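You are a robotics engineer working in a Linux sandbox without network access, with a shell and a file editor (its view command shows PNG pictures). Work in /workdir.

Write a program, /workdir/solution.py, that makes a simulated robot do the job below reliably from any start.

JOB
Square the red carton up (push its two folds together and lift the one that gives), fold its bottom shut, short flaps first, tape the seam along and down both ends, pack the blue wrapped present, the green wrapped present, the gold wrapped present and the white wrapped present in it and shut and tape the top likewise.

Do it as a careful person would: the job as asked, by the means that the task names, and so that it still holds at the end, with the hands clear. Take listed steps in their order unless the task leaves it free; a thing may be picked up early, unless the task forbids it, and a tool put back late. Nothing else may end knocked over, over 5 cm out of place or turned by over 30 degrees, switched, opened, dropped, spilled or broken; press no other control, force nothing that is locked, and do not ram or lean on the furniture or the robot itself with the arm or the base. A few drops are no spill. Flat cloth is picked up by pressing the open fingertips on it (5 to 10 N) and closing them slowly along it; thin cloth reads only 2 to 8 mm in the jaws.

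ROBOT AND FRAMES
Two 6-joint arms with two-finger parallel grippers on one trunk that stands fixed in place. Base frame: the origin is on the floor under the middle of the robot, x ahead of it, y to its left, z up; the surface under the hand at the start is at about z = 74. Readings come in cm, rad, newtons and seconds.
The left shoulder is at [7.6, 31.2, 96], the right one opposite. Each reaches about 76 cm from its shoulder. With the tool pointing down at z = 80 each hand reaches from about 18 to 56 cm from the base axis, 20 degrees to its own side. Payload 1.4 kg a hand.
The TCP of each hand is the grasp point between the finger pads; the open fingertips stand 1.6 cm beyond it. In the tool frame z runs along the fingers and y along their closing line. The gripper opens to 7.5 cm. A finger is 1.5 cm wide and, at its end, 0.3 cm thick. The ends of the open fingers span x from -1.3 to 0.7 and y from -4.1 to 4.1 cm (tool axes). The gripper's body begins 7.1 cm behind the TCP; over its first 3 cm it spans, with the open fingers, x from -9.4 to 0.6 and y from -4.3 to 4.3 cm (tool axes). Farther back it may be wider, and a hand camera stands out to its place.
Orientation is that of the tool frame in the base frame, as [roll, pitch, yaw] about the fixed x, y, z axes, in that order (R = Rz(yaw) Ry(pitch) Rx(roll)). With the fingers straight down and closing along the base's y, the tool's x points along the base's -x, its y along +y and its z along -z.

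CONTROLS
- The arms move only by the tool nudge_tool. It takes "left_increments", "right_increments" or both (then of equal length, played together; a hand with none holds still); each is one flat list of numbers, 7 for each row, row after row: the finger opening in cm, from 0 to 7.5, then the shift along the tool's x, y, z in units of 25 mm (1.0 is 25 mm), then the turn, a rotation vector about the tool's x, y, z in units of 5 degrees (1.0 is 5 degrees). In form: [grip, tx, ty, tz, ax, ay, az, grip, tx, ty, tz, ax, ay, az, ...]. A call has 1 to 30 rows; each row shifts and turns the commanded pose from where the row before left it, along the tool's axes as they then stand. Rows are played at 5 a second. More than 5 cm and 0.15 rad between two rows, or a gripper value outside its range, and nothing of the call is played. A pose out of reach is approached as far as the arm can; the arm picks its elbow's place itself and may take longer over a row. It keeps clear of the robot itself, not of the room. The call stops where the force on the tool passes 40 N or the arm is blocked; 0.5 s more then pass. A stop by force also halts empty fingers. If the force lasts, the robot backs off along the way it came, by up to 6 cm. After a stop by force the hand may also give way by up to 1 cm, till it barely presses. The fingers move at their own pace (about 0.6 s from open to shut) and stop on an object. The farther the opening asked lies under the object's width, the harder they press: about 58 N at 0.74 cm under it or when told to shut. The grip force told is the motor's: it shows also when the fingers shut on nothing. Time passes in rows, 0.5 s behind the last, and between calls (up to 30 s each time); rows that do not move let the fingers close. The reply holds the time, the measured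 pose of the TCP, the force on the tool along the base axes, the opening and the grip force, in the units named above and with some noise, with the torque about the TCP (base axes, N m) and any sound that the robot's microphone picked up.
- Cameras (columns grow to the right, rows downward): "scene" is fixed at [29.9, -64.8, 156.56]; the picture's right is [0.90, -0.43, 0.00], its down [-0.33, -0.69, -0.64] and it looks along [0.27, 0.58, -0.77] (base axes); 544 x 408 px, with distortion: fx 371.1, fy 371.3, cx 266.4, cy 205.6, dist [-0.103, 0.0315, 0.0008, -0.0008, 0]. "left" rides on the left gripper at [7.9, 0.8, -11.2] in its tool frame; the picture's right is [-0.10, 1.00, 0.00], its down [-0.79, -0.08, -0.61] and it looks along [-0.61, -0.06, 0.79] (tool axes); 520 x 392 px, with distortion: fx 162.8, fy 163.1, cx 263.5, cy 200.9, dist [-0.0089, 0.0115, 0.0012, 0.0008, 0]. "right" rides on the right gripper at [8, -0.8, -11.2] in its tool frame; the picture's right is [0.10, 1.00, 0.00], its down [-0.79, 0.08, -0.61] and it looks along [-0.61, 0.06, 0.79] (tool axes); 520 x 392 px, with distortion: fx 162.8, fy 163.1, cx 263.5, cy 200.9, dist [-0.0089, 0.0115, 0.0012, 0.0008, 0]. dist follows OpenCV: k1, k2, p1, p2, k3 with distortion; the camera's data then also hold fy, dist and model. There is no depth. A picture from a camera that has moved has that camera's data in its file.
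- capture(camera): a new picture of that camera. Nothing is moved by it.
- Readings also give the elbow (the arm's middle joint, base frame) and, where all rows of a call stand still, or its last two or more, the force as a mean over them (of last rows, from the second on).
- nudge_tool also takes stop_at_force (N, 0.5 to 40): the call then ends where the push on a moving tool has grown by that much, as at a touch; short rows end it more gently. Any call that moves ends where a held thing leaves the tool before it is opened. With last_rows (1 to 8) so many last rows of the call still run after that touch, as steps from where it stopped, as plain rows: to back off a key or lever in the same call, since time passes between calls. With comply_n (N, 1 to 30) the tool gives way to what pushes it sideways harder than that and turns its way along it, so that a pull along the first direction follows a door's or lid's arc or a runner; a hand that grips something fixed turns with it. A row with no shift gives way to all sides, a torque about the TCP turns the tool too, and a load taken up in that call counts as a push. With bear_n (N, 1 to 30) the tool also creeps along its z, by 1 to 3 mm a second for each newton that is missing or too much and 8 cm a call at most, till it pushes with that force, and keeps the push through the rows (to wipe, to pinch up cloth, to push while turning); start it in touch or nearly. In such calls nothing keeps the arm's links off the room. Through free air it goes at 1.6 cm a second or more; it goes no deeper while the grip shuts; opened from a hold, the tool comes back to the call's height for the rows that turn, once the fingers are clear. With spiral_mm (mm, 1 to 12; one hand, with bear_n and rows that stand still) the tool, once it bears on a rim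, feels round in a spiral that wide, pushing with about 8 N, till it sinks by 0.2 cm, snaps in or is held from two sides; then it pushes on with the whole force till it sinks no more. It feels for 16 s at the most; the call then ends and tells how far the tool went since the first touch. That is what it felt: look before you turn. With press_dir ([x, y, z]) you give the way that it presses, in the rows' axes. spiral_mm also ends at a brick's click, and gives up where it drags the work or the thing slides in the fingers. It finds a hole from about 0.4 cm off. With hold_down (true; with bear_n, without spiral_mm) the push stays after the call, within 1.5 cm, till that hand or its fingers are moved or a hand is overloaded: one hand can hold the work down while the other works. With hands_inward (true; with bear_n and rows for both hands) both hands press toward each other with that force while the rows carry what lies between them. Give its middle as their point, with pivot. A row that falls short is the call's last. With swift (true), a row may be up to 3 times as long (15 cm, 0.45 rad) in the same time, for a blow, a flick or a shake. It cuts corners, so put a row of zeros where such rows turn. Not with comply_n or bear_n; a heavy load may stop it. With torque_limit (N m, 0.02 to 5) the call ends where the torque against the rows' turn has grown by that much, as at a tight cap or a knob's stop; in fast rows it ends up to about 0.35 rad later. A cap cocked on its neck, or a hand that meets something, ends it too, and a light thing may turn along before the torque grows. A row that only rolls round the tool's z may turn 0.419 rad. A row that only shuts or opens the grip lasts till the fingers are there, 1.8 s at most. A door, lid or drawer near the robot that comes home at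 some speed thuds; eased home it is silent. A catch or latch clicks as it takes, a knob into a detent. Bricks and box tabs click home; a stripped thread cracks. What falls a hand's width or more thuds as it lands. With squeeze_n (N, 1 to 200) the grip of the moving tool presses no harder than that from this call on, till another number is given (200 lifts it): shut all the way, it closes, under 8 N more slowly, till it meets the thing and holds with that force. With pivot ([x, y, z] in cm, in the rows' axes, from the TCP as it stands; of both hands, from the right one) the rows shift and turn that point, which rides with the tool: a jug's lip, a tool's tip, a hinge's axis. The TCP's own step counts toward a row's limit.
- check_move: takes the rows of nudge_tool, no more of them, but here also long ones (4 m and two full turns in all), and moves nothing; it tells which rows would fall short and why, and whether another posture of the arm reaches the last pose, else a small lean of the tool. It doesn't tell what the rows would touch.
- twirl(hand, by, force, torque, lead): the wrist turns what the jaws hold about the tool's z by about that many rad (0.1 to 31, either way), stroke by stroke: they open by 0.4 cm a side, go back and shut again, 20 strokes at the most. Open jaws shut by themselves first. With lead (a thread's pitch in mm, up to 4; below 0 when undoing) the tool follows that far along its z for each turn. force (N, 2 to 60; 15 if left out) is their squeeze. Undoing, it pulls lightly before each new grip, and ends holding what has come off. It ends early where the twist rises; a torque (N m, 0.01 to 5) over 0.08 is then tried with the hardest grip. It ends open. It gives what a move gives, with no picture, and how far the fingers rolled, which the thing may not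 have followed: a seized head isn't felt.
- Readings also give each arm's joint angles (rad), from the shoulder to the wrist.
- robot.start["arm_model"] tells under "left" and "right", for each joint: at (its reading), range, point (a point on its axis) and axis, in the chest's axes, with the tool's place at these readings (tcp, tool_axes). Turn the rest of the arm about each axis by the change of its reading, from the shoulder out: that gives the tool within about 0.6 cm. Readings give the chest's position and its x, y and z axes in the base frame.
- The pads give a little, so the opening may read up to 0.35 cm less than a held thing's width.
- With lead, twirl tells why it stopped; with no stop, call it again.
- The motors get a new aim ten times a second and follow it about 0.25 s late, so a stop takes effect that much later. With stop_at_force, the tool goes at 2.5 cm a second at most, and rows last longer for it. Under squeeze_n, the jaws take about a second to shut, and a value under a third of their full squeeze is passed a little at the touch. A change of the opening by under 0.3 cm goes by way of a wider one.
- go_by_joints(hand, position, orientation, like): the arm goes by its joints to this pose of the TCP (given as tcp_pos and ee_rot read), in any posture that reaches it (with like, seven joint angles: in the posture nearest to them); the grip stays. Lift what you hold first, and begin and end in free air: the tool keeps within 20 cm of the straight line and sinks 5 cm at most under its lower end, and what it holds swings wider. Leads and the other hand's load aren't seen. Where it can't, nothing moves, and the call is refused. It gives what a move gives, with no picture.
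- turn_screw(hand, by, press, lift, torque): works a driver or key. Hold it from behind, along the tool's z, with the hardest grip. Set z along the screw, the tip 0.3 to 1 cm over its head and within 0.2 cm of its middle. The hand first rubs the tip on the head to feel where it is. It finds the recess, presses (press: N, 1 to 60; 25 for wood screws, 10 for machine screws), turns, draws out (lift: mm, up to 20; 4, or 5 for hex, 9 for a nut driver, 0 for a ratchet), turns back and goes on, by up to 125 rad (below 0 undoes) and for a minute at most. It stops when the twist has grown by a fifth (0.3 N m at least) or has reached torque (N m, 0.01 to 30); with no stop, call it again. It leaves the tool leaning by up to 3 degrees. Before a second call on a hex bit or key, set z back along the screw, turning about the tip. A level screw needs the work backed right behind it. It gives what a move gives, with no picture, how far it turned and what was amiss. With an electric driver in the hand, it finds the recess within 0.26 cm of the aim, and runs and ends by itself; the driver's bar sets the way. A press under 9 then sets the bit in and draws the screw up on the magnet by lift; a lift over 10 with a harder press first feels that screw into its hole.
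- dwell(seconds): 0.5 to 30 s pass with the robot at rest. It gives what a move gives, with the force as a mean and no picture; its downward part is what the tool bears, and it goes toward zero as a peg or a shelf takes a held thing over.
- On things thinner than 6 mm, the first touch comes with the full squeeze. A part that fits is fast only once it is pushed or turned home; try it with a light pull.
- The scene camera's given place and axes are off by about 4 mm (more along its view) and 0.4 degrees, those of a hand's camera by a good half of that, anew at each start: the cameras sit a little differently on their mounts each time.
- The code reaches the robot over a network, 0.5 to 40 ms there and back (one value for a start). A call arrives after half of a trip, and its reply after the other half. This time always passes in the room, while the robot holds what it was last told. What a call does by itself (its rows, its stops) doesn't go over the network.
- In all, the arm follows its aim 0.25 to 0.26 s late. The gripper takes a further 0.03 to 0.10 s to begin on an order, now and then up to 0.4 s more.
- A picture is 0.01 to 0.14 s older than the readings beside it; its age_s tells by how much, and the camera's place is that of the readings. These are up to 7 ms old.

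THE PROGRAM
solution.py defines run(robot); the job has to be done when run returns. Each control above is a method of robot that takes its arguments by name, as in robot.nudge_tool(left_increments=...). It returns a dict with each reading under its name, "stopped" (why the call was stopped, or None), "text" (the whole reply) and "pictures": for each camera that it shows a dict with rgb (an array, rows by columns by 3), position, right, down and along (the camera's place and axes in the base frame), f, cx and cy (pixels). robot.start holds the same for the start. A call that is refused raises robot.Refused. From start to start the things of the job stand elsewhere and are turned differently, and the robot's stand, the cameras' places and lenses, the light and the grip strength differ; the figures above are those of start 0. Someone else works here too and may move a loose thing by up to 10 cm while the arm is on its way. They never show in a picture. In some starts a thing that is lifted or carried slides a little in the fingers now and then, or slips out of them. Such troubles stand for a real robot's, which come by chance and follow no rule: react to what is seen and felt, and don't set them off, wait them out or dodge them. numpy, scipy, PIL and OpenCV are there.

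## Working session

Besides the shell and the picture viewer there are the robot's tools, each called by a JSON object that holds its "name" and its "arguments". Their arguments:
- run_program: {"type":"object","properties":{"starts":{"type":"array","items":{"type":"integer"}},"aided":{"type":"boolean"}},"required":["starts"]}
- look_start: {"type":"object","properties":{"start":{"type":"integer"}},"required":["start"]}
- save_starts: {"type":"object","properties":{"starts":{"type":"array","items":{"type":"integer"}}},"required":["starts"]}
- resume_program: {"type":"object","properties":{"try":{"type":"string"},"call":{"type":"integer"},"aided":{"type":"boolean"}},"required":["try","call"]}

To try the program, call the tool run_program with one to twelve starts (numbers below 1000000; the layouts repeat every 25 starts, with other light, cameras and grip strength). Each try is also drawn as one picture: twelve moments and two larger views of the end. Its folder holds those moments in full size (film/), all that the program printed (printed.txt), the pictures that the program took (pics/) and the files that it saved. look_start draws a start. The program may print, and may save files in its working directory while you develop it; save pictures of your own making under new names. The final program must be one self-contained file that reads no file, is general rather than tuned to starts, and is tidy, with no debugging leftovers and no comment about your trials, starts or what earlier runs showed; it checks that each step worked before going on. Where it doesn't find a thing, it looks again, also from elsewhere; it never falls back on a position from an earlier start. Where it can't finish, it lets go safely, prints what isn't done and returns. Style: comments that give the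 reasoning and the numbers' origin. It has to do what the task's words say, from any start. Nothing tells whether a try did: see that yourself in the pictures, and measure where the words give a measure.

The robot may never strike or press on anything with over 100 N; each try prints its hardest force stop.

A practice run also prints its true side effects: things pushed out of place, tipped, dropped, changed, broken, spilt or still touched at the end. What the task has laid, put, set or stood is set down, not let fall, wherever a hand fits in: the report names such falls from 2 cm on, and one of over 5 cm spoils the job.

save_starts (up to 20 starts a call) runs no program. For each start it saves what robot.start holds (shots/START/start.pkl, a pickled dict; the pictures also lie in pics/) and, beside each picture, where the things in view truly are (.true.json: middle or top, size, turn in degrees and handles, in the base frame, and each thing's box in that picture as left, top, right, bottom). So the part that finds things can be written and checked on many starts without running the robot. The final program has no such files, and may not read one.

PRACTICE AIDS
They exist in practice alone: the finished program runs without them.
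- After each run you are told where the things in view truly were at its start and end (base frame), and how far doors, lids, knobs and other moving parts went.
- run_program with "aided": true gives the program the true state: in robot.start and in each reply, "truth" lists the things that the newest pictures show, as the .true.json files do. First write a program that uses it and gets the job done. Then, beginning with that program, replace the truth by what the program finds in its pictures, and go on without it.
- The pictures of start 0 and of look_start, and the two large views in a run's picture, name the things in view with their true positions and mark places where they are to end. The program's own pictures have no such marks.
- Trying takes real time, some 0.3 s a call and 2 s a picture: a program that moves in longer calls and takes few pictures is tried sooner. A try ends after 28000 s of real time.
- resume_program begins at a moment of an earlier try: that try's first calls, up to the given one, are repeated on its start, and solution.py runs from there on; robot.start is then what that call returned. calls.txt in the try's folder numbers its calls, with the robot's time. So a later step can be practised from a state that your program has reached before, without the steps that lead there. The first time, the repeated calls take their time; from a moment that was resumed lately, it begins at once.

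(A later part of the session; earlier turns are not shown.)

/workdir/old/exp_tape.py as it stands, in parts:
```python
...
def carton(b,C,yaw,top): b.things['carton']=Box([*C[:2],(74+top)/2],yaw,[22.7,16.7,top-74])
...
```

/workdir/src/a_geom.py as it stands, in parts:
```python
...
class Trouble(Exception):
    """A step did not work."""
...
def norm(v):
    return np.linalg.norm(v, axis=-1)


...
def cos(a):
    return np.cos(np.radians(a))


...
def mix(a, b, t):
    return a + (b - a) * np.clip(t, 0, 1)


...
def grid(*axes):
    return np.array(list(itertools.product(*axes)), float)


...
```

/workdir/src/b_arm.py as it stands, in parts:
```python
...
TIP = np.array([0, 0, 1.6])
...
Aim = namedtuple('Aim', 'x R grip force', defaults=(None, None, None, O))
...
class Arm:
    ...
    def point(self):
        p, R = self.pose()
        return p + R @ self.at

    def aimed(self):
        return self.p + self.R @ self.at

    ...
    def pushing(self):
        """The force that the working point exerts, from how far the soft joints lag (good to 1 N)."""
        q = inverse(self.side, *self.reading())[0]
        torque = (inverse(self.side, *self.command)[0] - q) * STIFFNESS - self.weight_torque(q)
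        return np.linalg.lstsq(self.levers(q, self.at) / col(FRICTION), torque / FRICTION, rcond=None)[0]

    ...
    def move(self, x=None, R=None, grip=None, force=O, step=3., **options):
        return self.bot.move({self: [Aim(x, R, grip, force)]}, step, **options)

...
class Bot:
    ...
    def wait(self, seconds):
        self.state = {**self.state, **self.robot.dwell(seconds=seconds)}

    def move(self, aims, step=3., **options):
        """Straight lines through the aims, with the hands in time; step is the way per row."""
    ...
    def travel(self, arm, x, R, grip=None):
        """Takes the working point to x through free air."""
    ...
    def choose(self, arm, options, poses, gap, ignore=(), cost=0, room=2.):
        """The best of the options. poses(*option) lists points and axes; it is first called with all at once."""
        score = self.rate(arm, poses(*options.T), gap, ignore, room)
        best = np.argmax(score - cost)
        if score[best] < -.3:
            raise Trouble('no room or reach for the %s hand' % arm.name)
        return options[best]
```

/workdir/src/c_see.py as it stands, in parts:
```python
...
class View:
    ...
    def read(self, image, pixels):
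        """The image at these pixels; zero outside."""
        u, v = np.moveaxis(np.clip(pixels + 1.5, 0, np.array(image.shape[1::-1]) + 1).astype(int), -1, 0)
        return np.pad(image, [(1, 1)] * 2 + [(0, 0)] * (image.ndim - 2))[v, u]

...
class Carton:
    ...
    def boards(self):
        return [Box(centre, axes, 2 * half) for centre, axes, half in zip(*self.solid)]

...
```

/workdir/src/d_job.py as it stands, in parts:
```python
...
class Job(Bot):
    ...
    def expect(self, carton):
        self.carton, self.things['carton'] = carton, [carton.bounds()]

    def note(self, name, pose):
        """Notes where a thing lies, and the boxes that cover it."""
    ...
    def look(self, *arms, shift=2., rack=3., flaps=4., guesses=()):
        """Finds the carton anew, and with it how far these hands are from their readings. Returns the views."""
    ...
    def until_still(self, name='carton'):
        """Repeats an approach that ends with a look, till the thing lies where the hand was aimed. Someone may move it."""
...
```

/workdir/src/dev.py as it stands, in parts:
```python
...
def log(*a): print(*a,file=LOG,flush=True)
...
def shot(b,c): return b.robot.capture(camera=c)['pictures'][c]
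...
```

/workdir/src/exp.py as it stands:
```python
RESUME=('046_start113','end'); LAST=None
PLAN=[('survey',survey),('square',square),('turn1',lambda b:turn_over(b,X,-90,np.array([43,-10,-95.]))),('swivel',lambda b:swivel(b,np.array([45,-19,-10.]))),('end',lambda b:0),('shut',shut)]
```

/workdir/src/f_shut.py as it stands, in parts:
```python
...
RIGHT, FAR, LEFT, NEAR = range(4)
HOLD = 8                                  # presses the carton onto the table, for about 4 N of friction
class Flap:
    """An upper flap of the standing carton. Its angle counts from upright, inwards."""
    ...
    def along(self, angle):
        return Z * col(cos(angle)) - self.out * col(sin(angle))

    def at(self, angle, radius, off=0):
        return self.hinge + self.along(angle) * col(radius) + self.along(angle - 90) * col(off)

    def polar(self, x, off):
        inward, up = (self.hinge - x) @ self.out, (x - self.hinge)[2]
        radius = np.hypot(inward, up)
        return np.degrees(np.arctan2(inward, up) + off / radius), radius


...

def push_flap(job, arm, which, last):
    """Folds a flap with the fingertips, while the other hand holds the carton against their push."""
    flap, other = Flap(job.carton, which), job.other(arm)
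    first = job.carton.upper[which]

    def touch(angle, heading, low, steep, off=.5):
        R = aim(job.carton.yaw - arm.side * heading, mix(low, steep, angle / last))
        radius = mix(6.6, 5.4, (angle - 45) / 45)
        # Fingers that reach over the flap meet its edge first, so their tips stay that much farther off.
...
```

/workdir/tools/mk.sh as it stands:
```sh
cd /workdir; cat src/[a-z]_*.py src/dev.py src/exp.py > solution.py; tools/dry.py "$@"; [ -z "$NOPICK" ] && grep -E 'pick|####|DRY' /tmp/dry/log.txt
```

```bash
cd /workdir; python3 - <<'E'
s=open('src/f_shut.py').read()
a=s.index("def push_flap")
s=s[:a]+'''class Push:
    """One hand's way of folding a flap with its closed fingertips."""

    def __init__(self, job, arm, which, last):
        self.job, self.arm, self.which, self.last = job, arm, which, last
        self.first = job.carton.upper[which]
        self.moment = (36, 27)[which % 2]            # N cm that bend a long and a short crease
        options = grid(range(0, 41, 10) if which == NEAR else range(60, 91, 10), range(15, 51, 5), range(30, 76, 5))
        wish = {RIGHT: (70, 20, 35), FAR: (80, 30, 60), NEAR: (10, 25, 55)}[which]
        arm.at, boards = TIP, job.carton.boards()
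        job.things['carton'] = boards[:4 + which] + boards[5 + which:]
        self.way = job.choose(arm, options, lambda *way: [self.ready(way)] + [
            self.touch(t, way=way) for t in np.linspace(0, .7 if which == RIGHT else 1, 5)], 0, ('arm',), abs(options - wish) @ [.004, .01, .005], 1.5)
        job.expect(job.carton)

    def angle(self, t):
        return self.first + (self.last - self.first) * t

    def touch(self, t, off=.5, way=None):
        heading, low, steep = self.way if way is None else way
        flap, angle = Flap(self.job.carton, self.which), self.angle(t)
        # Fingers that reach over the far flap meet its edge first, so their tips stay 1.2 cm farther off.
        off += (self.which == FAR) * mix(1.2, 0, angle / 50)
        return (flap.at(angle, mix(6.6, 5.4, (angle - 45) / 45), off),
                aim(self.job.carton.yaw - self.arm.side * heading, mix(low, steep, t)))

    def ready(self, way=None):
        x, R = self.touch(0, 2.5, way)
        return x + Z * (4 if self.which == FAR else 0), R

    def aim(self, t):
        flap, angle = Flap(self.job.carton, self.which), self.angle(t)
        x, R = self.touch(t)
        # A push towards the hinge as well presses the carton onto the table.
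        force = flap.along(angle + 90) * self.moment / norm(x - flap.hinge) - 1.5 * flap.along(angle) * cos(min(angle, 90))
        return Aim(x, R, force=force * mix(.3, 1, (angle - self.first) / 15))

    def behind(self, t):
        """By how much the flap lags. Also learns how stiff its crease is."""
        flap, angle = Flap(self.job.carton, self.which), self.angle(t)
        got, radius = flap.polar(self.arm.point(), (self.touch(t)[0] - flap.hinge) @ flap.along(angle - 90))
        log('      %s th %.0f got %.0f r %.1f M %.0f/%.0f' % (self.arm.name[0], angle, got, radius, self.moment, self.arm.pushing() @ flap.along(got + 90) * radius))
        if radius < 3:
            raise Trouble('the fingers slid down the flap')
        if angle > self.first + 12:
            self.moment = np.clip(self.arm.pushing() @ flap.along(got + 90) * radius + .3 * (angle - got), 15, 60)
        return angle - got


def push_flaps(job, flaps, last):
    """Folds flaps to this angle. A hand that has no flap holds the carton against the other's push."""
    for _ in job.until_still():
        pushes = [Push(job, arm, which, last) for arm, which in flaps.items()]
        for push in pushes:
            job.travel(push.arm, *push.ready(), 0)
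        job.look(*flaps, shift=.7)
    job.move({push.arm: [push.ready(), push.touch(0, 2)] for push in pushes}, 1.5)
    before = 0
    for t in np.r_[0, np.linspace(.14, 1, int(last / 22) + 1)]:
        for _ in range(3):
            aims = {push.arm: [push.aim((before + t) / 2), push.aim(t)] for push in pushes}
            if len(pushes) == 1:
                aims[job.left] = [Aim(force=-HOLD * Z - step.force * [1, 1, 0]) for step in aims[job.right]]
            job.move(aims, .7)
            before = t
            lag = max([push.behind(t) for push in pushes])
            note(job)
            if lag < 7:
                break
        else:
            raise Trouble('a flap does not fold')
    return pushes


def shut(job):
    left, right = job.left, job.right
    pushes = push_flaps(job, {right: FAR, left: NEAR}, 122)
    shot(job,'left'); shot(job,'right')
    job.wait(30)
    note(job, 'held')
    job.move({push.arm: [push.touch(.8, 1), push.touch(.55, 2)] for push in pushes}, 1)
    note(job, 'let go')
    job.move({arm: [Aim(arm.aimed() + 6 * Z)] for arm in (left, right)})
    job.wait(20)
    note(job, 'later')
    shot(job,'left')
'''
open('src/f_shut.py','w').write(s)
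E
tools/mk.sh
```

```text
resume at call 88
dry ok sim 22 cpu 1.7
   pick choose right 0.50 [80. 30. 75.]
   pick choose left 1.00 [20. 25. 55.]
```

```bash
cd /workdir && ls && wc -l src/*.py && cat src/a_geom.py src/b_arm.py
```

```text
old
pics
runs
shots
solution.py
src
start0
tools
view
   96 src/a_geom.py
  302 src/b_arm.py
  326 src/c_see.py
  203 src/d_job.py
   78 src/dev.py
  250 src/e_square.py
    2 src/exp.py
  149 src/f_shut.py
 1406 total
import itertools
from collections import namedtuple

import cv2
import numpy as np
from scipy.ndimage import generate_binary_structure, map_coordinates, minimum_filter
from scipy.spatial import cKDTree
from scipy.spatial.transform import Rotation

# Lengths are in cm, forces in N, angles in degrees unless they are joint angles.
X, Y, Z = np.eye(3)
O = np.zeros(3)


class Trouble(Exception):
    """A step did not work."""


# ---------------------------------------------------------------- geometry
# The helpers take arrays of angles too, so that many poses are judged at once.

def col(v):
    return np.asarray(v, float)[..., None]


def norm(v):
    return np.linalg.norm(v, axis=-1)


def unit(v):
    return np.asarray(v, float) / col(norm(v))


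def cos(a):
    return np.cos(np.radians(a))


def sin(a):
    return np.sin(np.radians(a))


def az(a):
    """Level unit vector at this azimuth."""
    return X * col(cos(a)) + Y * col(sin(a))


def azimuth(v):
    return np.degrees(np.arctan2(v[..., 1], v[..., 0]))


def wrap(a, period=360):
    return (a + period / 2) % period - period / 2


def mix(a, b, t):
    return a + (b - a) * np.clip(t, 0, 1)


def rot(axis, angle):
    v = np.asarray(axis) * col(np.radians(angle))
    return Rotation.from_rotvec(v.reshape(-1, 3)).as_matrix().reshape(v.shape + (3,))


def rotvec(R):
    return Rotation.from_matrix(R).as_rotvec(degrees=True)


def frame(z, x):
    """Tool axes with the fingers along z and the flat side turned towards x."""
    z, x = np.broadcast_arrays(unit(z), x)
    x = unit(x - z * col((x * z).sum(-1)))
    return np.stack([x, np.cross(z, x), z], -1)


def aim(heading, dip, roll=0):
    """Tool axes: fingers towards heading and dipping, flat side and camera below."""
    f, c, s = az(heading), col(cos(dip)), col(sin(dip))
    z, x = f * c - Z * s, -f * s - Z * c
    return frame(z, x * col(cos(roll)) + np.cross(z, x) * col(sin(roll)))


def grid(*axes):
    return np.array(list(itertools.product(*axes)), float)


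class Box:
    def __init__(self, centre, axes, size):
        self.centre, self.axes, self.half = np.array(centre, float), axes, np.array(size, float) / 2

    def distance(self, points):
        """Negative inside."""
        d = abs((points - self.centre) @ self.axes) - self.half
        return norm(np.maximum(d, 0)) + np.minimum(d.max(-1), 0)

    def corners(self):
        return self.centre + grid(*[(-1, 1)] * 3) * self.half @ self.axes.T


# ---------------------------------------------------------------- the arms
# Link lengths and joint ranges are those of the robot's arm model.
BASE_X, BASE_Y, BASE_Z, SHOULDER, UPPER, FORE, CRANK, WRIST = 6, 30, 96, 2, 26.4, 24.5, 6, 7.4
TCP = np.array([4.4, 0, 16.63])          # from the wrist's centre, in tool axes
RANGE = np.array([[-2.58, 3.02], [-1.54, 2.06], [.03, 3.05], [-1.536, 1.536], [.035, 3.107], [-2.06, 2.06]])
STIFFNESS = np.array([80, 80, 80, 10, 10, 10]) * 100.0   # N cm/rad, from the give under load
FRICTION = np.array([60, 60, 60, 7, 7, 7.0])             # N cm
TIP = np.array([0, 0, 1.6])
CAMERA = np.array([8, 0, -11.2])
OPEN = 7.5
# The robot's own plate, mast and arm bases, with the 1 cm that its controller keeps from them.
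STAND = [Box(centre, np.eye(3), size) for centre, size in (
    ([4, 0, 83], [26, 92, 8]), ([-5, 0, 125], [7, 7, 80]), ([6, 30, 93], [10, 10, 14]), ([6, -30, 93], [10, 10, 14]))]

# Where the tool's working point shall be, the tool's axes, the opening, and the force to exert there.
Aim = namedtuple('Aim', 'x R grip force', defaults=(None, None, None, O))


def inverse(side, p, R):
    """Joint angles for a TCP pose, and how far (rad) they are from their limits."""
    x, z = R[..., 0], R[..., 2]
    w = p - R @ TCP - [BASE_X, side * BASE_Y, BASE_Z]
    psi = azimuth(w)
    out, left = az(psi), az(psi + 90)
    yaw = np.arcsin(np.clip((z * left).sum(-1), -1, 1))
    dip = np.arctan2(-z[..., 2], (z * out).sum(-1))
    under = -col(np.sin(dip)) * out - col(np.cos(dip)) * Z
    roll = np.arctan2((np.cross(under, x) * z).sum(-1), (under * x).sum(-1))
    a, h = (w * out).sum(-1) - SHOULDER - WRIST * np.cos(dip), w[..., 2] + WRIST * np.sin(dip)
    span, fore = np.hypot(a, h), np.hypot(FORE, CRANK)
    bend = np.arccos(np.clip((span ** 2 - UPPER ** 2 - fore ** 2) / (2 * UPPER * fore), -1, 1))
    lean = np.arctan2(a, h) - np.arctan2(fore * np.sin(bend), UPPER + fore * np.cos(bend))
    elbow = bend + np.arctan2(CRANK, FORE)
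    q = np.stack([-side * np.radians(psi), lean, elbow, dip - lean - elbow + np.pi / 2,
                  np.pi / 2 + side * yaw, -side * roll], -1)
    margin = np.minimum(q - RANGE[:, 0], RANGE[:, 1] - q).min(-1)
    return q, np.minimum(margin, (UPPER + fore - span) / 10)


def forward(side, q):
    """TCP, tool axes, and a point on each joint's axis with that axis."""
    q = np.degrees(np.moveaxis(q, -1, 0))
    out, left = az(-side * q[0]), az(90 - side * q[0])

    def leaning(a):
        return out * col(sin(a)) + Z * col(cos(a))

    base = 0 * out + [BASE_X, side * BASE_Y, BASE_Z]
    shoulder = base + SHOULDER * out
    elbow = shoulder + UPPER * leaning(q[1])
    pitch = elbow + FORE * leaning(q[1] + q[2]) + CRANK * leaning(q[1] + q[2] - 90)
    ahead, over = leaning(q[1:4].sum(0)), leaning(q[1:4].sum(0) - 90)
    wrist = pitch + WRIST * ahead
    z = ahead * col(sin(q[4])) - side * left * col(cos(q[4]))
    R = frame(z, -over * col(cos(q[5])) + side * np.cross(z, over) * col(sin(q[5])))
    return (wrist + R @ TCP, R, np.stack([base, shoulder, elbow, pitch, wrist, wrist], -2),
            np.stack([0 * z - side * Z, left, left, left, side * over, -side * z], -2))


def hand_balls(gap):
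    """The gripper as balls (x, y, z, radius) in tool axes."""
    h = gap / 2
    finger = [(.1, h + .15, 1.1, .55), (-.3, h + .4, -.6, 1), (-.6, h + 1, -3.6, 1.3), (-3.2, h + 1, -3.6, 1.3),
              (-6.5, h + 1.1, -6, 1.4), (-1, 2.7, -8.4, 1.8), (-7.8, 2.7, -8.4, 1.8)]
    body = [(-4.4, 0, -10, 3.6), (-4.4, 0, -13.5, 3.6), (-4.4, 0, -17, 4), (3.5, 0, -12, 1.2), (8.6, 0, -11.8, 2)]
    return np.array([(x, s * y, z, r) for x, y, z, r in finger for s in (1, -1)] + body)


class Arm:
    def __init__(self, bot, name, side):
        self.bot, self.name, self.side = bot, name, side
        self.at = TIP                     # the working point, in tool axes
        self.load = (0, O)                # weight carried and its place, in tool axes
        self.held = np.zeros((0, 4))      # what is carried, as balls in tool axes
        self.grip = min(OPEN, self.gap())
        # How far the hand truly is from its reading. The slant turns along with the arm's base joint.
        self.offset, self.slant = O, O
        self.rest()

    def gap(self):
        return self.bot.state[self.name + '_finger_gap']

    def reading(self):
        state = self.bot.state
        return (np.array(state[self.name + '_tcp_pos'], float),
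                Rotation.from_euler('xyz', state[self.name + '_ee_rot']).as_matrix())

    def bearing(self, p):
        return azimuth(p - [BASE_X, self.side * BASE_Y, 0])

    def true(self, p, R):
        return p + self.offset, rot(rot(Z, self.bearing(p)) @ self.slant, 1) @ R

    def as_read(self, p, R):
        return p - self.offset, rot(rot(Z, self.bearing(p)) @ self.slant, -1) @ R

    def pose(self):
        return self.true(*self.reading())

    def correct(self, error):
        """Takes on the error that a picture has shown. The hand stays where it is."""
        aimed = self.as_read(self.p, self.R)
        self.offset, self.slant = error[:3], rot(Z, -self.bearing(self.p)) @ error[3:]
        self.p, self.R = self.true(*aimed)

    def rest(self):
        """At the start and after a stop the command is the measured pose."""
        self.command, self.force = self.reading(), O
        self.p, self.R = self.pose()

    def point(self):
        p, R = self.pose()
        return p + R @ self.at

    def aimed(self):
        return self.p + self.R @ self.at

    def joints(self):
        return inverse(self.side, self.p, self.R)[0]

    def levers(self, q, at):
        p, R, points, axes = forward(self.side, q)
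        return np.cross(axes, p + R @ at - points)

    def weight_torque(self, q):
        return self.levers(q, self.load[1]) @ Z * self.load[0]

    def pushing(self):
        """The force that the working point exerts, from how far the soft joints lag (good to 1 N)."""
        q = inverse(self.side, *self.reading())[0]
        torque = (inverse(self.side, *self.command)[0] - q) * STIFFNESS - self.weight_torque(q)
        return np.linalg.lstsq(self.levers(q, self.at) / col(FRICTION), torque / FRICTION, rcond=None)[0]

    def balls(self, q, gap):
        """Centres and radii of balls that cover the arm, the hand and what it holds."""
        p, R, points, axes = forward(self.side, q)
        hand = np.vstack([hand_balls(gap), self.held])
        shoulder, elbow, pitch, wrist = (points[..., i, :] for i in (1, 2, 3, 4))
        over = self.side * axes[..., 4, :]
        crank = 4.5 * unit(np.cross(pitch - elbow, axes[..., 2, :]))
        links = [(wrist + 5.8 * over, 4), (pitch, 4.6), (elbow, 5.5), (mix(shoulder, elbow, .6), 4.5)]
        links += [(mix(elbow + crank, pitch, t), 4) for t in (.1, .33, .55, .78)]
        centres = np.concatenate([p[..., None, :] + hand[:, :3] @ np.swapaxes(R, -1, -2),
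                                  np.stack([c for c, _ in links], -2)], -2)
        return centres, np.r_[hand[:, 3], [r for _, r in links]]

    def row(self, p, R, grip, force):
        """One row. The joints are springs, so the command leads the aim by what force and load bend them."""
        q, margin = inverse(self.side, *self.as_read(p, R))
        if margin < -.15:
            raise Trouble('the %s hand cannot reach %s' % (self.name, p.round()))
        lead = (self.levers(q, self.at) @ force + self.weight_torque(q)) / STIFFNESS
        p1, R1 = forward(self.side, np.clip(q + lead, RANGE[:, 0] + .01, RANGE[:, 1] - .01))[:2]
        p0, R0 = self.command
        shift, turn = R0.T @ (p1 - p0), rotvec(R0.T @ R1)
        allowed = 1 / max(1, norm(shift) / 4.9, norm(turn) / 8.5)
        shift, turn = shift * allowed, turn * allowed
        self.command = p0 + R0 @ shift, R0 @ rot(turn, 1)
        self.p, self.R, self.grip, self.force = p, R, grip, force
        return [float(v) for v in (grip, *shift / 2.5, *turn / 5)]

    def move(self, x=None, R=None, grip=None, force=O, step=3., **options):
        return self.bot.move({self: [Aim(x, R, grip, force)]}, step, **options)

    def shift(self, by, **options):
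        return self.move(self.aimed() + by, **options)


class Bot:
    """Both arms, and the things that they have to keep clear of."""

    def __init__(self, robot):
        self.robot, self.state = robot, robot.start
        self.left, self.right = Arm(self, 'left', 1), Arm(self, 'right', -1)
        self.table = 74.
        self.things = {}
        self.random = np.random.default_rng(0)

    def other(self, arm):
        return self.right if arm is self.left else self.left

    def play(self, steps, **options):
        """Plays (TCP, axes, opening, force) steps. Tells whether they ran to their end."""
        for k in range(0, len(next(iter(steps.values()))), 30):
            rows = {arm.name + '_increments': [v for step in own[k:k + 30] for v in arm.row(*step)]
                    for arm, own in steps.items()}
            self.state = self.robot.nudge_tool(**rows, **options)
            if self.state['stopped'] or 'out of reach' in self.state['text']:
                self.left.rest()
                self.right.rest()
                return False
        return True

    def wait(self, seconds):
        self.state = {**self.state, **self.robot.dwell(seconds=seconds)}

    def move(self, aims, step=3., **options):
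        """Straight lines through the aims, with the hands in time; step is the way per row."""
        steps = {arm: [(arm.p, arm.R, arm.grip, arm.force)] for arm in aims}
        for leg in zip(*aims.values()):
            ends, count = [], 1
            for arm, goal in zip(aims, leg):
                p0, R0, grip0, force0 = steps[arm][-1]
                x0 = p0 + R0 @ arm.at
                x, R, grip, force = (old if new is None else new
                                     for old, new in zip((x0, R0, grip0, force0), Aim(*goal)))
                turn = rotvec(R0.T @ R)
                count = max(count, norm(x - x0) / step, norm(x - R @ arm.at - p0) / step,
                            norm(turn) / min(7, 3.5 * step), norm(force - force0) / (2.5 * step))
                ends.append((arm, x0, x, R0, turn, grip, force0, force))
            for t in np.linspace(0, 1, int(np.ceil(count)) + 1)[1:]:
                for arm, x0, x, R0, turn, grip, force0, force in ends:
                    R = R0 @ rot(turn, t)
                    steps[arm].append((mix(x0, x, t) - R @ arm.at, R, grip, mix(force0, force, t)))
        return self.play({arm: own[1:] for arm, own in steps.items()}, **options)

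    def boxes(self, ignore=()):
        return [box for name, boxes in self.things.items() if name not in ignore for box in boxes]

    def clearance(self, arm, q, gap, ignore=()):
        """The least distance of the arm from the table, the things and the other arm."""
        centres, radii = arm.balls(q, gap)
        free = centres[..., 2] - self.table
        for box in self.boxes(ignore) + STAND:
            free = np.minimum(free, box.distance(centres))
        if 'arm' not in ignore:
            other = self.other(arm)
            for centre, radius in zip(*other.balls(other.joints(), other.grip)):
                free = np.minimum(free, norm(centres - centre) - radius)
        return (free - radii).min(-1)

    def route(self, arm, goal, gap):
        """Joint angles of a free way, straight or else by one or two other postures, and the room that it keeps."""
        start = arm.joints()
        ends = self.clearance(arm, np.array([start, goal]), gap)
        t = np.linspace(0, 1, 17)[:, None]

        def slack(a, b, room):
            # Close to its ends the way may be as tight as they are.
            q = a[..., None, :] + (b - a)[..., None, :] * t
            wanted = np.minimum(ends[0] - .3 + 2 * room * norm(q - start), ends[1] - .3 + 2 * room * norm(q - goal))
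            return (self.clearance(arm, q, gap) - np.minimum(room, wanted)).min(-1)

        if slack(start, goal, 3) >= 0:
            return [start, goal], 3
        # First tried are the hand drawn back or lifted from either end, then postures at random.
        p, R = forward(arm.side, np.array([start, goal]))[:2]
        off = grid((0, 5, 10), (0, 5, 10, 16), (0, 8))[:, None]
        p = p + off[..., 1:2] * Z - off[..., :1] * R[..., 2] + off[..., 2:] * arm.side * Y
        drawn = inverse(arm.side, p, np.broadcast_to(R, p.shape + (3,)))[0].reshape(-1, 6)
        # 3 cm cover the lag of an arm at full speed.
        for count, spread, room in ((0, 0, 3), (300, .25, 3), (0, 0, 1.3), (400, .3, 1.3), (600, .6, 1.3), (600, .4, .5)):
            via = np.vstack([drawn, mix(start, goal, self.random.random((count, 1))) + self.random.normal(0, spread, (count, 6))])
            via = via[((via > RANGE[:, 0] + [0, 0, .7, .1, .1, .1]) & (via < RANGE[:, 1] - [0, 0, .3, .1, .1, .1])).all(1)]
            via = via[(norm(inverse(arm.side, *forward(arm.side, via)[:2])[0] - via) < .01) & (self.clearance(arm, via, gap) > room)]
            first, last = via[slack(start, via, room) >= 0], via[slack(via, goal, room) >= 0]
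            pairs = [(a, b) for a in first for b in last]
            pairs.sort(key=lambda ab: norm(ab[0] - start) + 1.2 * norm(ab[1] - ab[0]) + norm(goal - ab[1]))
            for a, b in pairs[:60]:
                if slack(a, b, room) >= 0:
                    return [start, a, b, goal], room
        raise Trouble('no free way for the %s hand' % arm.name)

    def travel(self, arm, x, R, grip=None):
        """Takes the working point to x through free air."""
        grip = arm.grip if grip is None else grip
        goal = inverse(arm.side, x - R @ arm.at, R)[0]
        if inverse(arm.side, *arm.as_read(x - R @ arm.at, R))[1] < -.08:
            raise Trouble('the %s hand cannot reach %s' % (arm.name, np.round(x)))
        for _ in range(2):
            way, room = self.route(arm, goal, max(grip, arm.gap()))
            steps = []
            for a, b in zip(way, way[1:]):
                p, R = forward(arm.side, mix(a, b, col(np.linspace(0, 1, 11))))[:2]
                count = 10 * max(norm(np.diff(p, axis=0)).max() / (.8 + room), abs(b - a)[3:].sum() / 1.6,
                                 norm(rotvec(R[1:] @ np.swapaxes(R[:-1], 1, 2))).max() / 7.3)
                steps += [(*forward(arm.side, mix(a, b, t))[:2], grip, O)
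                          for t in np.linspace(0, 1, int(count) + 2)[1:]]
            if self.play({arm: steps}):
                return
        raise Trouble('the %s hand was stopped on its way' % arm.name)

    def rate(self, arm, poses, gap, ignore=(), room=2.):
        """Rates many ways at once: 1 where all poses keep 0.25 rad from the joints' limits and this room, 0 at none."""
        score = 1.
        for x, R, *_ in poses:
            p, R = np.broadcast_arrays(col(x - R @ arm.at), R)
            score = np.minimum(score, inverse(arm.side, *arm.as_read(p[..., 0], R))[1] / .25)
            alive = score > -.5
            q = inverse(arm.side, p[alive, :, 0], R[alive])[0]
            score[alive] = np.minimum(score[alive], self.clearance(arm, q, gap, ignore) / room)
        return score

    def choose(self, arm, options, poses, gap, ignore=(), cost=0, room=2.):
        """The best of the options. poses(*option) lists points and axes; it is first called with all at once."""
        score = self.rate(arm, poses(*options.T), gap, ignore, room)
        best = np.argmax(score - cost)
        if score[best] < -.3:
            raise Trouble('no room or reach for the %s hand' % arm.name)
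        return options[best]
```

```bash
cd /workdir && cat src/f_shut.py src/exp.py src/dev.py && cat tools/mk.sh tools/last.sh
```

```text
# ---------------------------------------------------------------- folding the flaps
RIGHT, FAR, LEFT, NEAR = range(4)
HOLD = 8                                  # presses the carton onto the table, for about 4 N of friction


class Flap:
    """An upper flap of the standing carton. Its angle counts from upright, inwards."""

    def __init__(self, carton, which):
        self.out = az(carton.yaw + 90 * which - 90)
        self.hinge = carton.centre + WALLS[which % 2] * Z + self.out * ((SHORT, LONG)[which % 2] + BOARD / 2)

    def along(self, angle):
        return Z * col(cos(angle)) - self.out * col(sin(angle))

    def at(self, angle, radius, off=0):
        return self.hinge + self.along(angle) * col(radius) + self.along(angle - 90) * col(off)

    def polar(self, x, off):
        inward, up = (self.hinge - x) @ self.out, (x - self.hinge)[2]
        radius = np.hypot(inward, up)
        return np.degrees(np.arctan2(inward, up) + off / radius), radius


def set_flap(job, which, angle):
    upper = job.carton.upper.copy()
    upper[which] = angle
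    job.expect(job.carton.changed(upper=upper))


def pinch(job, arm, angle, along, dip, back=0):
    """A hand's pose on the long flap at its side, with the fingers in the flap's plane."""
    carton = job.carton
    R = rot(az(carton.yaw), arm.side * angle) @ aim(carton.yaw, dip)
    return Flap(carton, 1 + arm.side).at(angle, 5.9) + az(carton.yaw) * col(along) - back * R[..., 2], R


def hold_carton(job, arm, along, dip):
    """Pinches the long flap at this hand's side and presses it down; the light carton would else slide or tip."""
    def way(back):
        return pinch(job, arm, job.carton.upper[1 + arm.side], along, dip, back)

    arm.at = TIP
    for _ in job.until_still():
        job.travel(arm, *way(7), 4)
        job.look(arm, shift=.7)
    arm.move(*way(4))
    arm.move(*way(0), step=1)
    arm.move(grip=0)
    arm.move(force=-3 * Z)
    if (arm.point() - arm.aimed())[2] < -1.2:
        raise Trouble('the flap was missed')
    arm.move(force=-HOLD * Z, step=1)


def let_go(arm, back=7):
    arm.move(force=O)
    arm.move(grip=3)
    arm.shift(-back * arm.R[:, 2], step=1.5)


class Push:
    """One hand's way of folding a flap with its closed fingertips."""

    def __init__(self, job, arm, which, last):
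        self.job, self.arm, self.which, self.last = job, arm, which, last
        self.first = job.carton.upper[which]
        self.moment = (36, 27)[which % 2]            # N cm that bend a long and a short crease
        options = grid(range(0, 41, 10) if which == NEAR else range(60, 91, 10), range(15, 51, 5), range(30, 76, 5))
        wish = {RIGHT: (70, 20, 35), FAR: (80, 30, 60), NEAR: (10, 25, 55)}[which]
        arm.at, boards = TIP, job.carton.boards()
        job.things['carton'] = boards[:4 + which] + boards[5 + which:]
        self.way = job.choose(arm, options, lambda *way: [self.ready(way)] + [
            self.touch(t, way=way) for t in np.linspace(0, .7 if which == RIGHT else 1, 5)], 0, ('arm',), abs(options - wish) @ [.004, .01, .005], 1.5)
        job.expect(job.carton)

    def angle(self, t):
        return self.first + (self.last - self.first) * t

    def touch(self, t, off=.5, way=None):
        heading, low, steep = self.way if way is None else way
        flap, angle = Flap(self.job.carton, self.which), self.angle(t)
        # Fingers that reach over the far flap meet its edge first, so their tips stay 1.2 cm farther off.
        off += (self.which == FAR) * mix(1.2, 0, angle / 50)
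        return (flap.at(angle, mix(6.6, 5.4, (angle - 45) / 45), off),
                aim(self.job.carton.yaw - self.arm.side * heading, mix(low, steep, t)))

    def ready(self, way=None):
        x, R = self.touch(0, 2.5, way)
        return x + Z * (4 if self.which == FAR else 0), R

    def aim(self, t):
        flap, angle = Flap(self.job.carton, self.which), self.angle(t)
        x, R = self.touch(t)
        # A push towards the hinge as well presses the carton onto the table.
        force = flap.along(angle + 90) * self.moment / norm(x - flap.hinge) - 1.5 * flap.along(angle) * cos(min(angle, 90))
        return Aim(x, R, force=force * mix(.3, 1, (angle - self.first) / 15))

    def behind(self, t):
        """By how much the flap lags. Also learns how stiff its crease is."""
        flap, angle = Flap(self.job.carton, self.which), self.angle(t)
        got, radius = flap.polar(self.arm.point(), (self.touch(t)[0] - flap.hinge) @ flap.along(angle - 90))
        log('      %s th %.0f got %.0f r %.1f M %.0f/%.0f' % (self.arm.name[0], angle, got, radius, self.moment, self.arm.pushing() @ flap.along(got + 90) * radius))
        if radius < 3:
            raise Trouble('the fingers slid down the flap')
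        if angle > self.first + 12:
            self.moment = np.clip(self.arm.pushing() @ flap.along(got + 90) * radius + .3 * (angle - got), 15, 60)
        return angle - got


def push_flaps(job, flaps, last):
    """Folds flaps to this angle. A hand that has no flap holds the carton against the other's push."""
    for _ in job.until_still():
        pushes = [Push(job, arm, which, last) for arm, which in flaps.items()]
        for push in pushes:
            job.travel(push.arm, *push.ready(), 0)
        job.look(*flaps, shift=.7)
    job.move({push.arm: [push.ready(), push.touch(0, 2)] for push in pushes}, 1.5)
    before = 0
    for t in np.r_[0, np.linspace(.14, 1, int(last / 22) + 1)]:
        for _ in range(3):
            aims = {push.arm: [push.aim((before + t) / 2), push.aim(t)] for push in pushes}
            if len(pushes) == 1:
                aims[job.left] = [Aim(force=-HOLD * Z - step.force * [1, 1, 0]) for step in aims[job.right]]
            job.move(aims, .7)
            before = t
            lag = max([push.behind(t) for push in pushes])
            note(job)
            if lag < 7:
                break
        else:
            raise Trouble('a flap does not fold')
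    return pushes


def shut(job):
    left, right = job.left, job.right
    pushes = push_flaps(job, {right: FAR, left: NEAR}, 122)
    shot(job,'left'); shot(job,'right')
    job.wait(30)
    note(job, 'held')
    job.move({push.arm: [push.touch(.8, 1), push.touch(.55, 2)] for push in pushes}, 1)
    note(job, 'let go')
    job.move({arm: [Aim(arm.aimed() + 6 * Z)] for arm in (left, right)})
    job.wait(20)
    note(job, 'later')
    shot(job,'left')
RESUME=('046_start113','end'); LAST=None
PLAN=[('survey',survey),('square',square),('turn1',lambda b:turn_over(b,X,-90,np.array([43,-10,-95.]))),('swivel',lambda b:swivel(b,np.array([45,-19,-10.]))),('end',lambda b:0),('shut',shut)]


# ---- development only
import pickle, os, copy, glob, time
np.set_printoptions(precision=2, suppress=True, linewidth=170)
LOG=open('log.txt','w') if __name__!='offline' else None
def log(*a): print(*a,file=LOG,flush=True)
def f1(v,d=1): return ','.join('%.*f'%(d,x) for x in v)
QUIET=[True]
def freeze(b):
    return copy.deepcopy(dict(job={k:v for k,v in b.__dict__.items() if k not in('robot','state','left','right')},arms={a.name:{k:v for k,v in a.__dict__.items() if k!='bot'} for a in (b.left,b.right)}))
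def plain(x):
    if isinstance(x,(Box,Carton)): return {'__c':type(x).__name__,**x.__dict__}
    if isinstance(x,dict): return {k:plain(v) for k,v in x.items()}
    if isinstance(x,list): return [plain(v) for v in x]
    return x
def fancy(x):
    if isinstance(x,dict) and '__c' in x: o=object.__new__(globals()[x['__c']]); o.__dict__.update({k:v for k,v in x.items() if k!='__c'}); return o
    if isinstance(x,dict): return {k:fancy(v) for k,v in x.items()}
    if isinstance(x,list): return [fancy(v) for v in x]
    return x
def thaw(b,d):
    d=fancy(d); b.__dict__.update(d['job'])
    for a in (b.left,b.right): a.__dict__.update(d['arms'][a.name])
class Tap:
    def __init__(s,r): s.r=r; s.start=r.start; s.Refused=r.Refused; s.n=0; s.rec=[]; s.bot=None; s.last=r.start; s.marks={}; s.T={}
    def __getattr__(s,k):
        def call(**kw):
            before=plain(freeze(s.bot)) if k=='capture' else None
            r=getattr(s.r,k)(**kw); s.n+=1; s.last={**s.last,**r}; b=s.bot
            s.rec.append({**{k:v for k,v in s.last.items() if k!='pictures'},'what':k,'kw':kw if k=='capture' else None,'n':s.n,'job':before})
            extra=[l[:110] for l in r['text'].split('\n') if l and not l.startswith(('time_s','left_','right_','chest','taken','stops so')) and 'allow a turn' not in l]
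            if extra: log('   !!',s.n,extra)
            if k=='nudge_tool' and not QUIET[0]:
                b.state=r
                log(s.n,' | '.join('%s %s e %s F %s g%.1f'%(a.name[0],f1(a.point()),f1(a.point()-a.aimed()),f1(a.pushing(),0),a.gap()) for a in (b.left,b.right) if a.name+'_increments' in kw),state(b))
            return r
        return call
    def dump(s): pickle.dump(s.rec,open('rec.pkl','wb')); pickle.dump(s.marks,open('marks.pkl','wb'))
def parts(b): return {t['name'][4:].replace('carton ',''):t for t in b.robot.last.get('truth',[]) if 'red carton' in t['name']}
def true_centre(b):
    T=parts(b)
    for p,q in (('carton','back wall'),('left wall','right wall'),('left wall','back wall')):
        if p in T and q in T and (q!='back wall' or p=='carton'): return (np.array(T[p]['centre'])+T[q]['centre'])/2
def state(b):
    T=parts(b); c=T.get('carton'); C=true_centre(b)
    if not T: return ''
    return 'T %s/%s r%s %s'%(f1(C) if C is not None else '-','%.0f'%c['yaw'] if c else '-','%.0f'%T['left wall']['now'] if 'left wall' in T else '-',' '.join('%s%.0f'%(''.join(w[0] for w in k.split()[:2]),t['now']) for k,t in sorted(T.items()) if 'flap' in k and abs(t['now'])>2.5))
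def note(b,*a): log(b.robot.n,*a,state(b))
def truth(b,name): return [t for t in b.robot.last.get('truth',[]) if t['name']==name]
def shot(b,c): return b.robot.capture(camera=c)['pictures'][c]
def _wrap():
    m,ch,nt=Job.match,Bot.choose,Job.note
    def match(s,views,guesses,doubt):
        t=time.process_time(); r=m(s,views,guesses,doubt); c=r[1]
        log(s.robot.n,'see %s/%.0f r%.0f f%s q%.2f'%(f1(c.centre),c.yaw,c.rack,f1(c.upper,0),r[0]),' '.join('%d/%d'%tuple(x) for x in r[3]),*['%s %s'%(v.arm.name[0],f1(v.error)) for v in views if v.arm],state(s),'%.0fs'%(time.process_time()-t) if time.process_time()-t>2 else ''); return r
    def choose(s,arm,options,poses,gap,ignore=(),cost=0,room=2.):
        sc=s.rate(arm,poses(*options.T),gap,ignore,room); k=np.argmax(sc-cost); log('   pick',sys._getframe(1).f_code.co_name,arm.name,'%.2f'%sc[k],options[k]); return ch(s,arm,options,poses,gap,ignore,cost,room)
    Job.match,Bot.choose=match,choose
import sys
_wrap()
def run(robot):
    tap=Tap(robot); b=Job(tap); tap.bot=b; first=0
    if os.getcwd()=='/tmp/dry': robot.setup(b)
    elif RESUME:
        first=RESUME[1]; tap.n,d,_=pickle.load(open(glob.glob('/workdir/runs/%s*/marks.pkl'%RESUME[0])[0],'rb'))[first]; thaw(b,d)
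    names=[n for n,_ in PLAN]; first=getattr(robot,'first',first) if os.getcwd()=='/tmp/dry' else first
    try:
        for name,step in PLAN[names.index(first) if first else 0:]:
            tap.marks[name]=(tap.n,plain(freeze(b)),{k:v for k,v in b.state.items() if k!='pictures'}); log('==',name,tap.n,'t%.0f'%b.state['time_s']); step(b)
            if name==LAST: break
        else: name=None
        name=(names+['end'])[names.index(name)+1] if name else 'end'
        tap.marks[name]=(tap.n,plain(freeze(b)),{k:v for k,v in b.state.items() if k!='pictures'}); log('==',name,tap.n,'t%.0f'%b.state['time_s'])
    except Trouble as e:
        log('TROUBLE',e); shot(b,'scene')
        if os.getcwd()=='/tmp/dry': raise
    finally: b.robot.dump()
cd /workdir; cat src/[a-z]_*.py src/dev.py src/exp.py > solution.py; tools/dry.py "$@"; [ -z "$NOPICK" ] && grep -E 'pick|####|DRY' /tmp/dry/log.txt
#!/bin/bash
# last.sh ncols scale npics
cd /workdir; R=$(ls -d runs/*|tail -1); cut -c1-220 $R/log.txt | grep -v ' shot '
[ -n "$3" ] && FLIP=1 tools/sheet.py view/a.jpg $1 $2 $(ls $R/pics/*.png | tail -$3)
```

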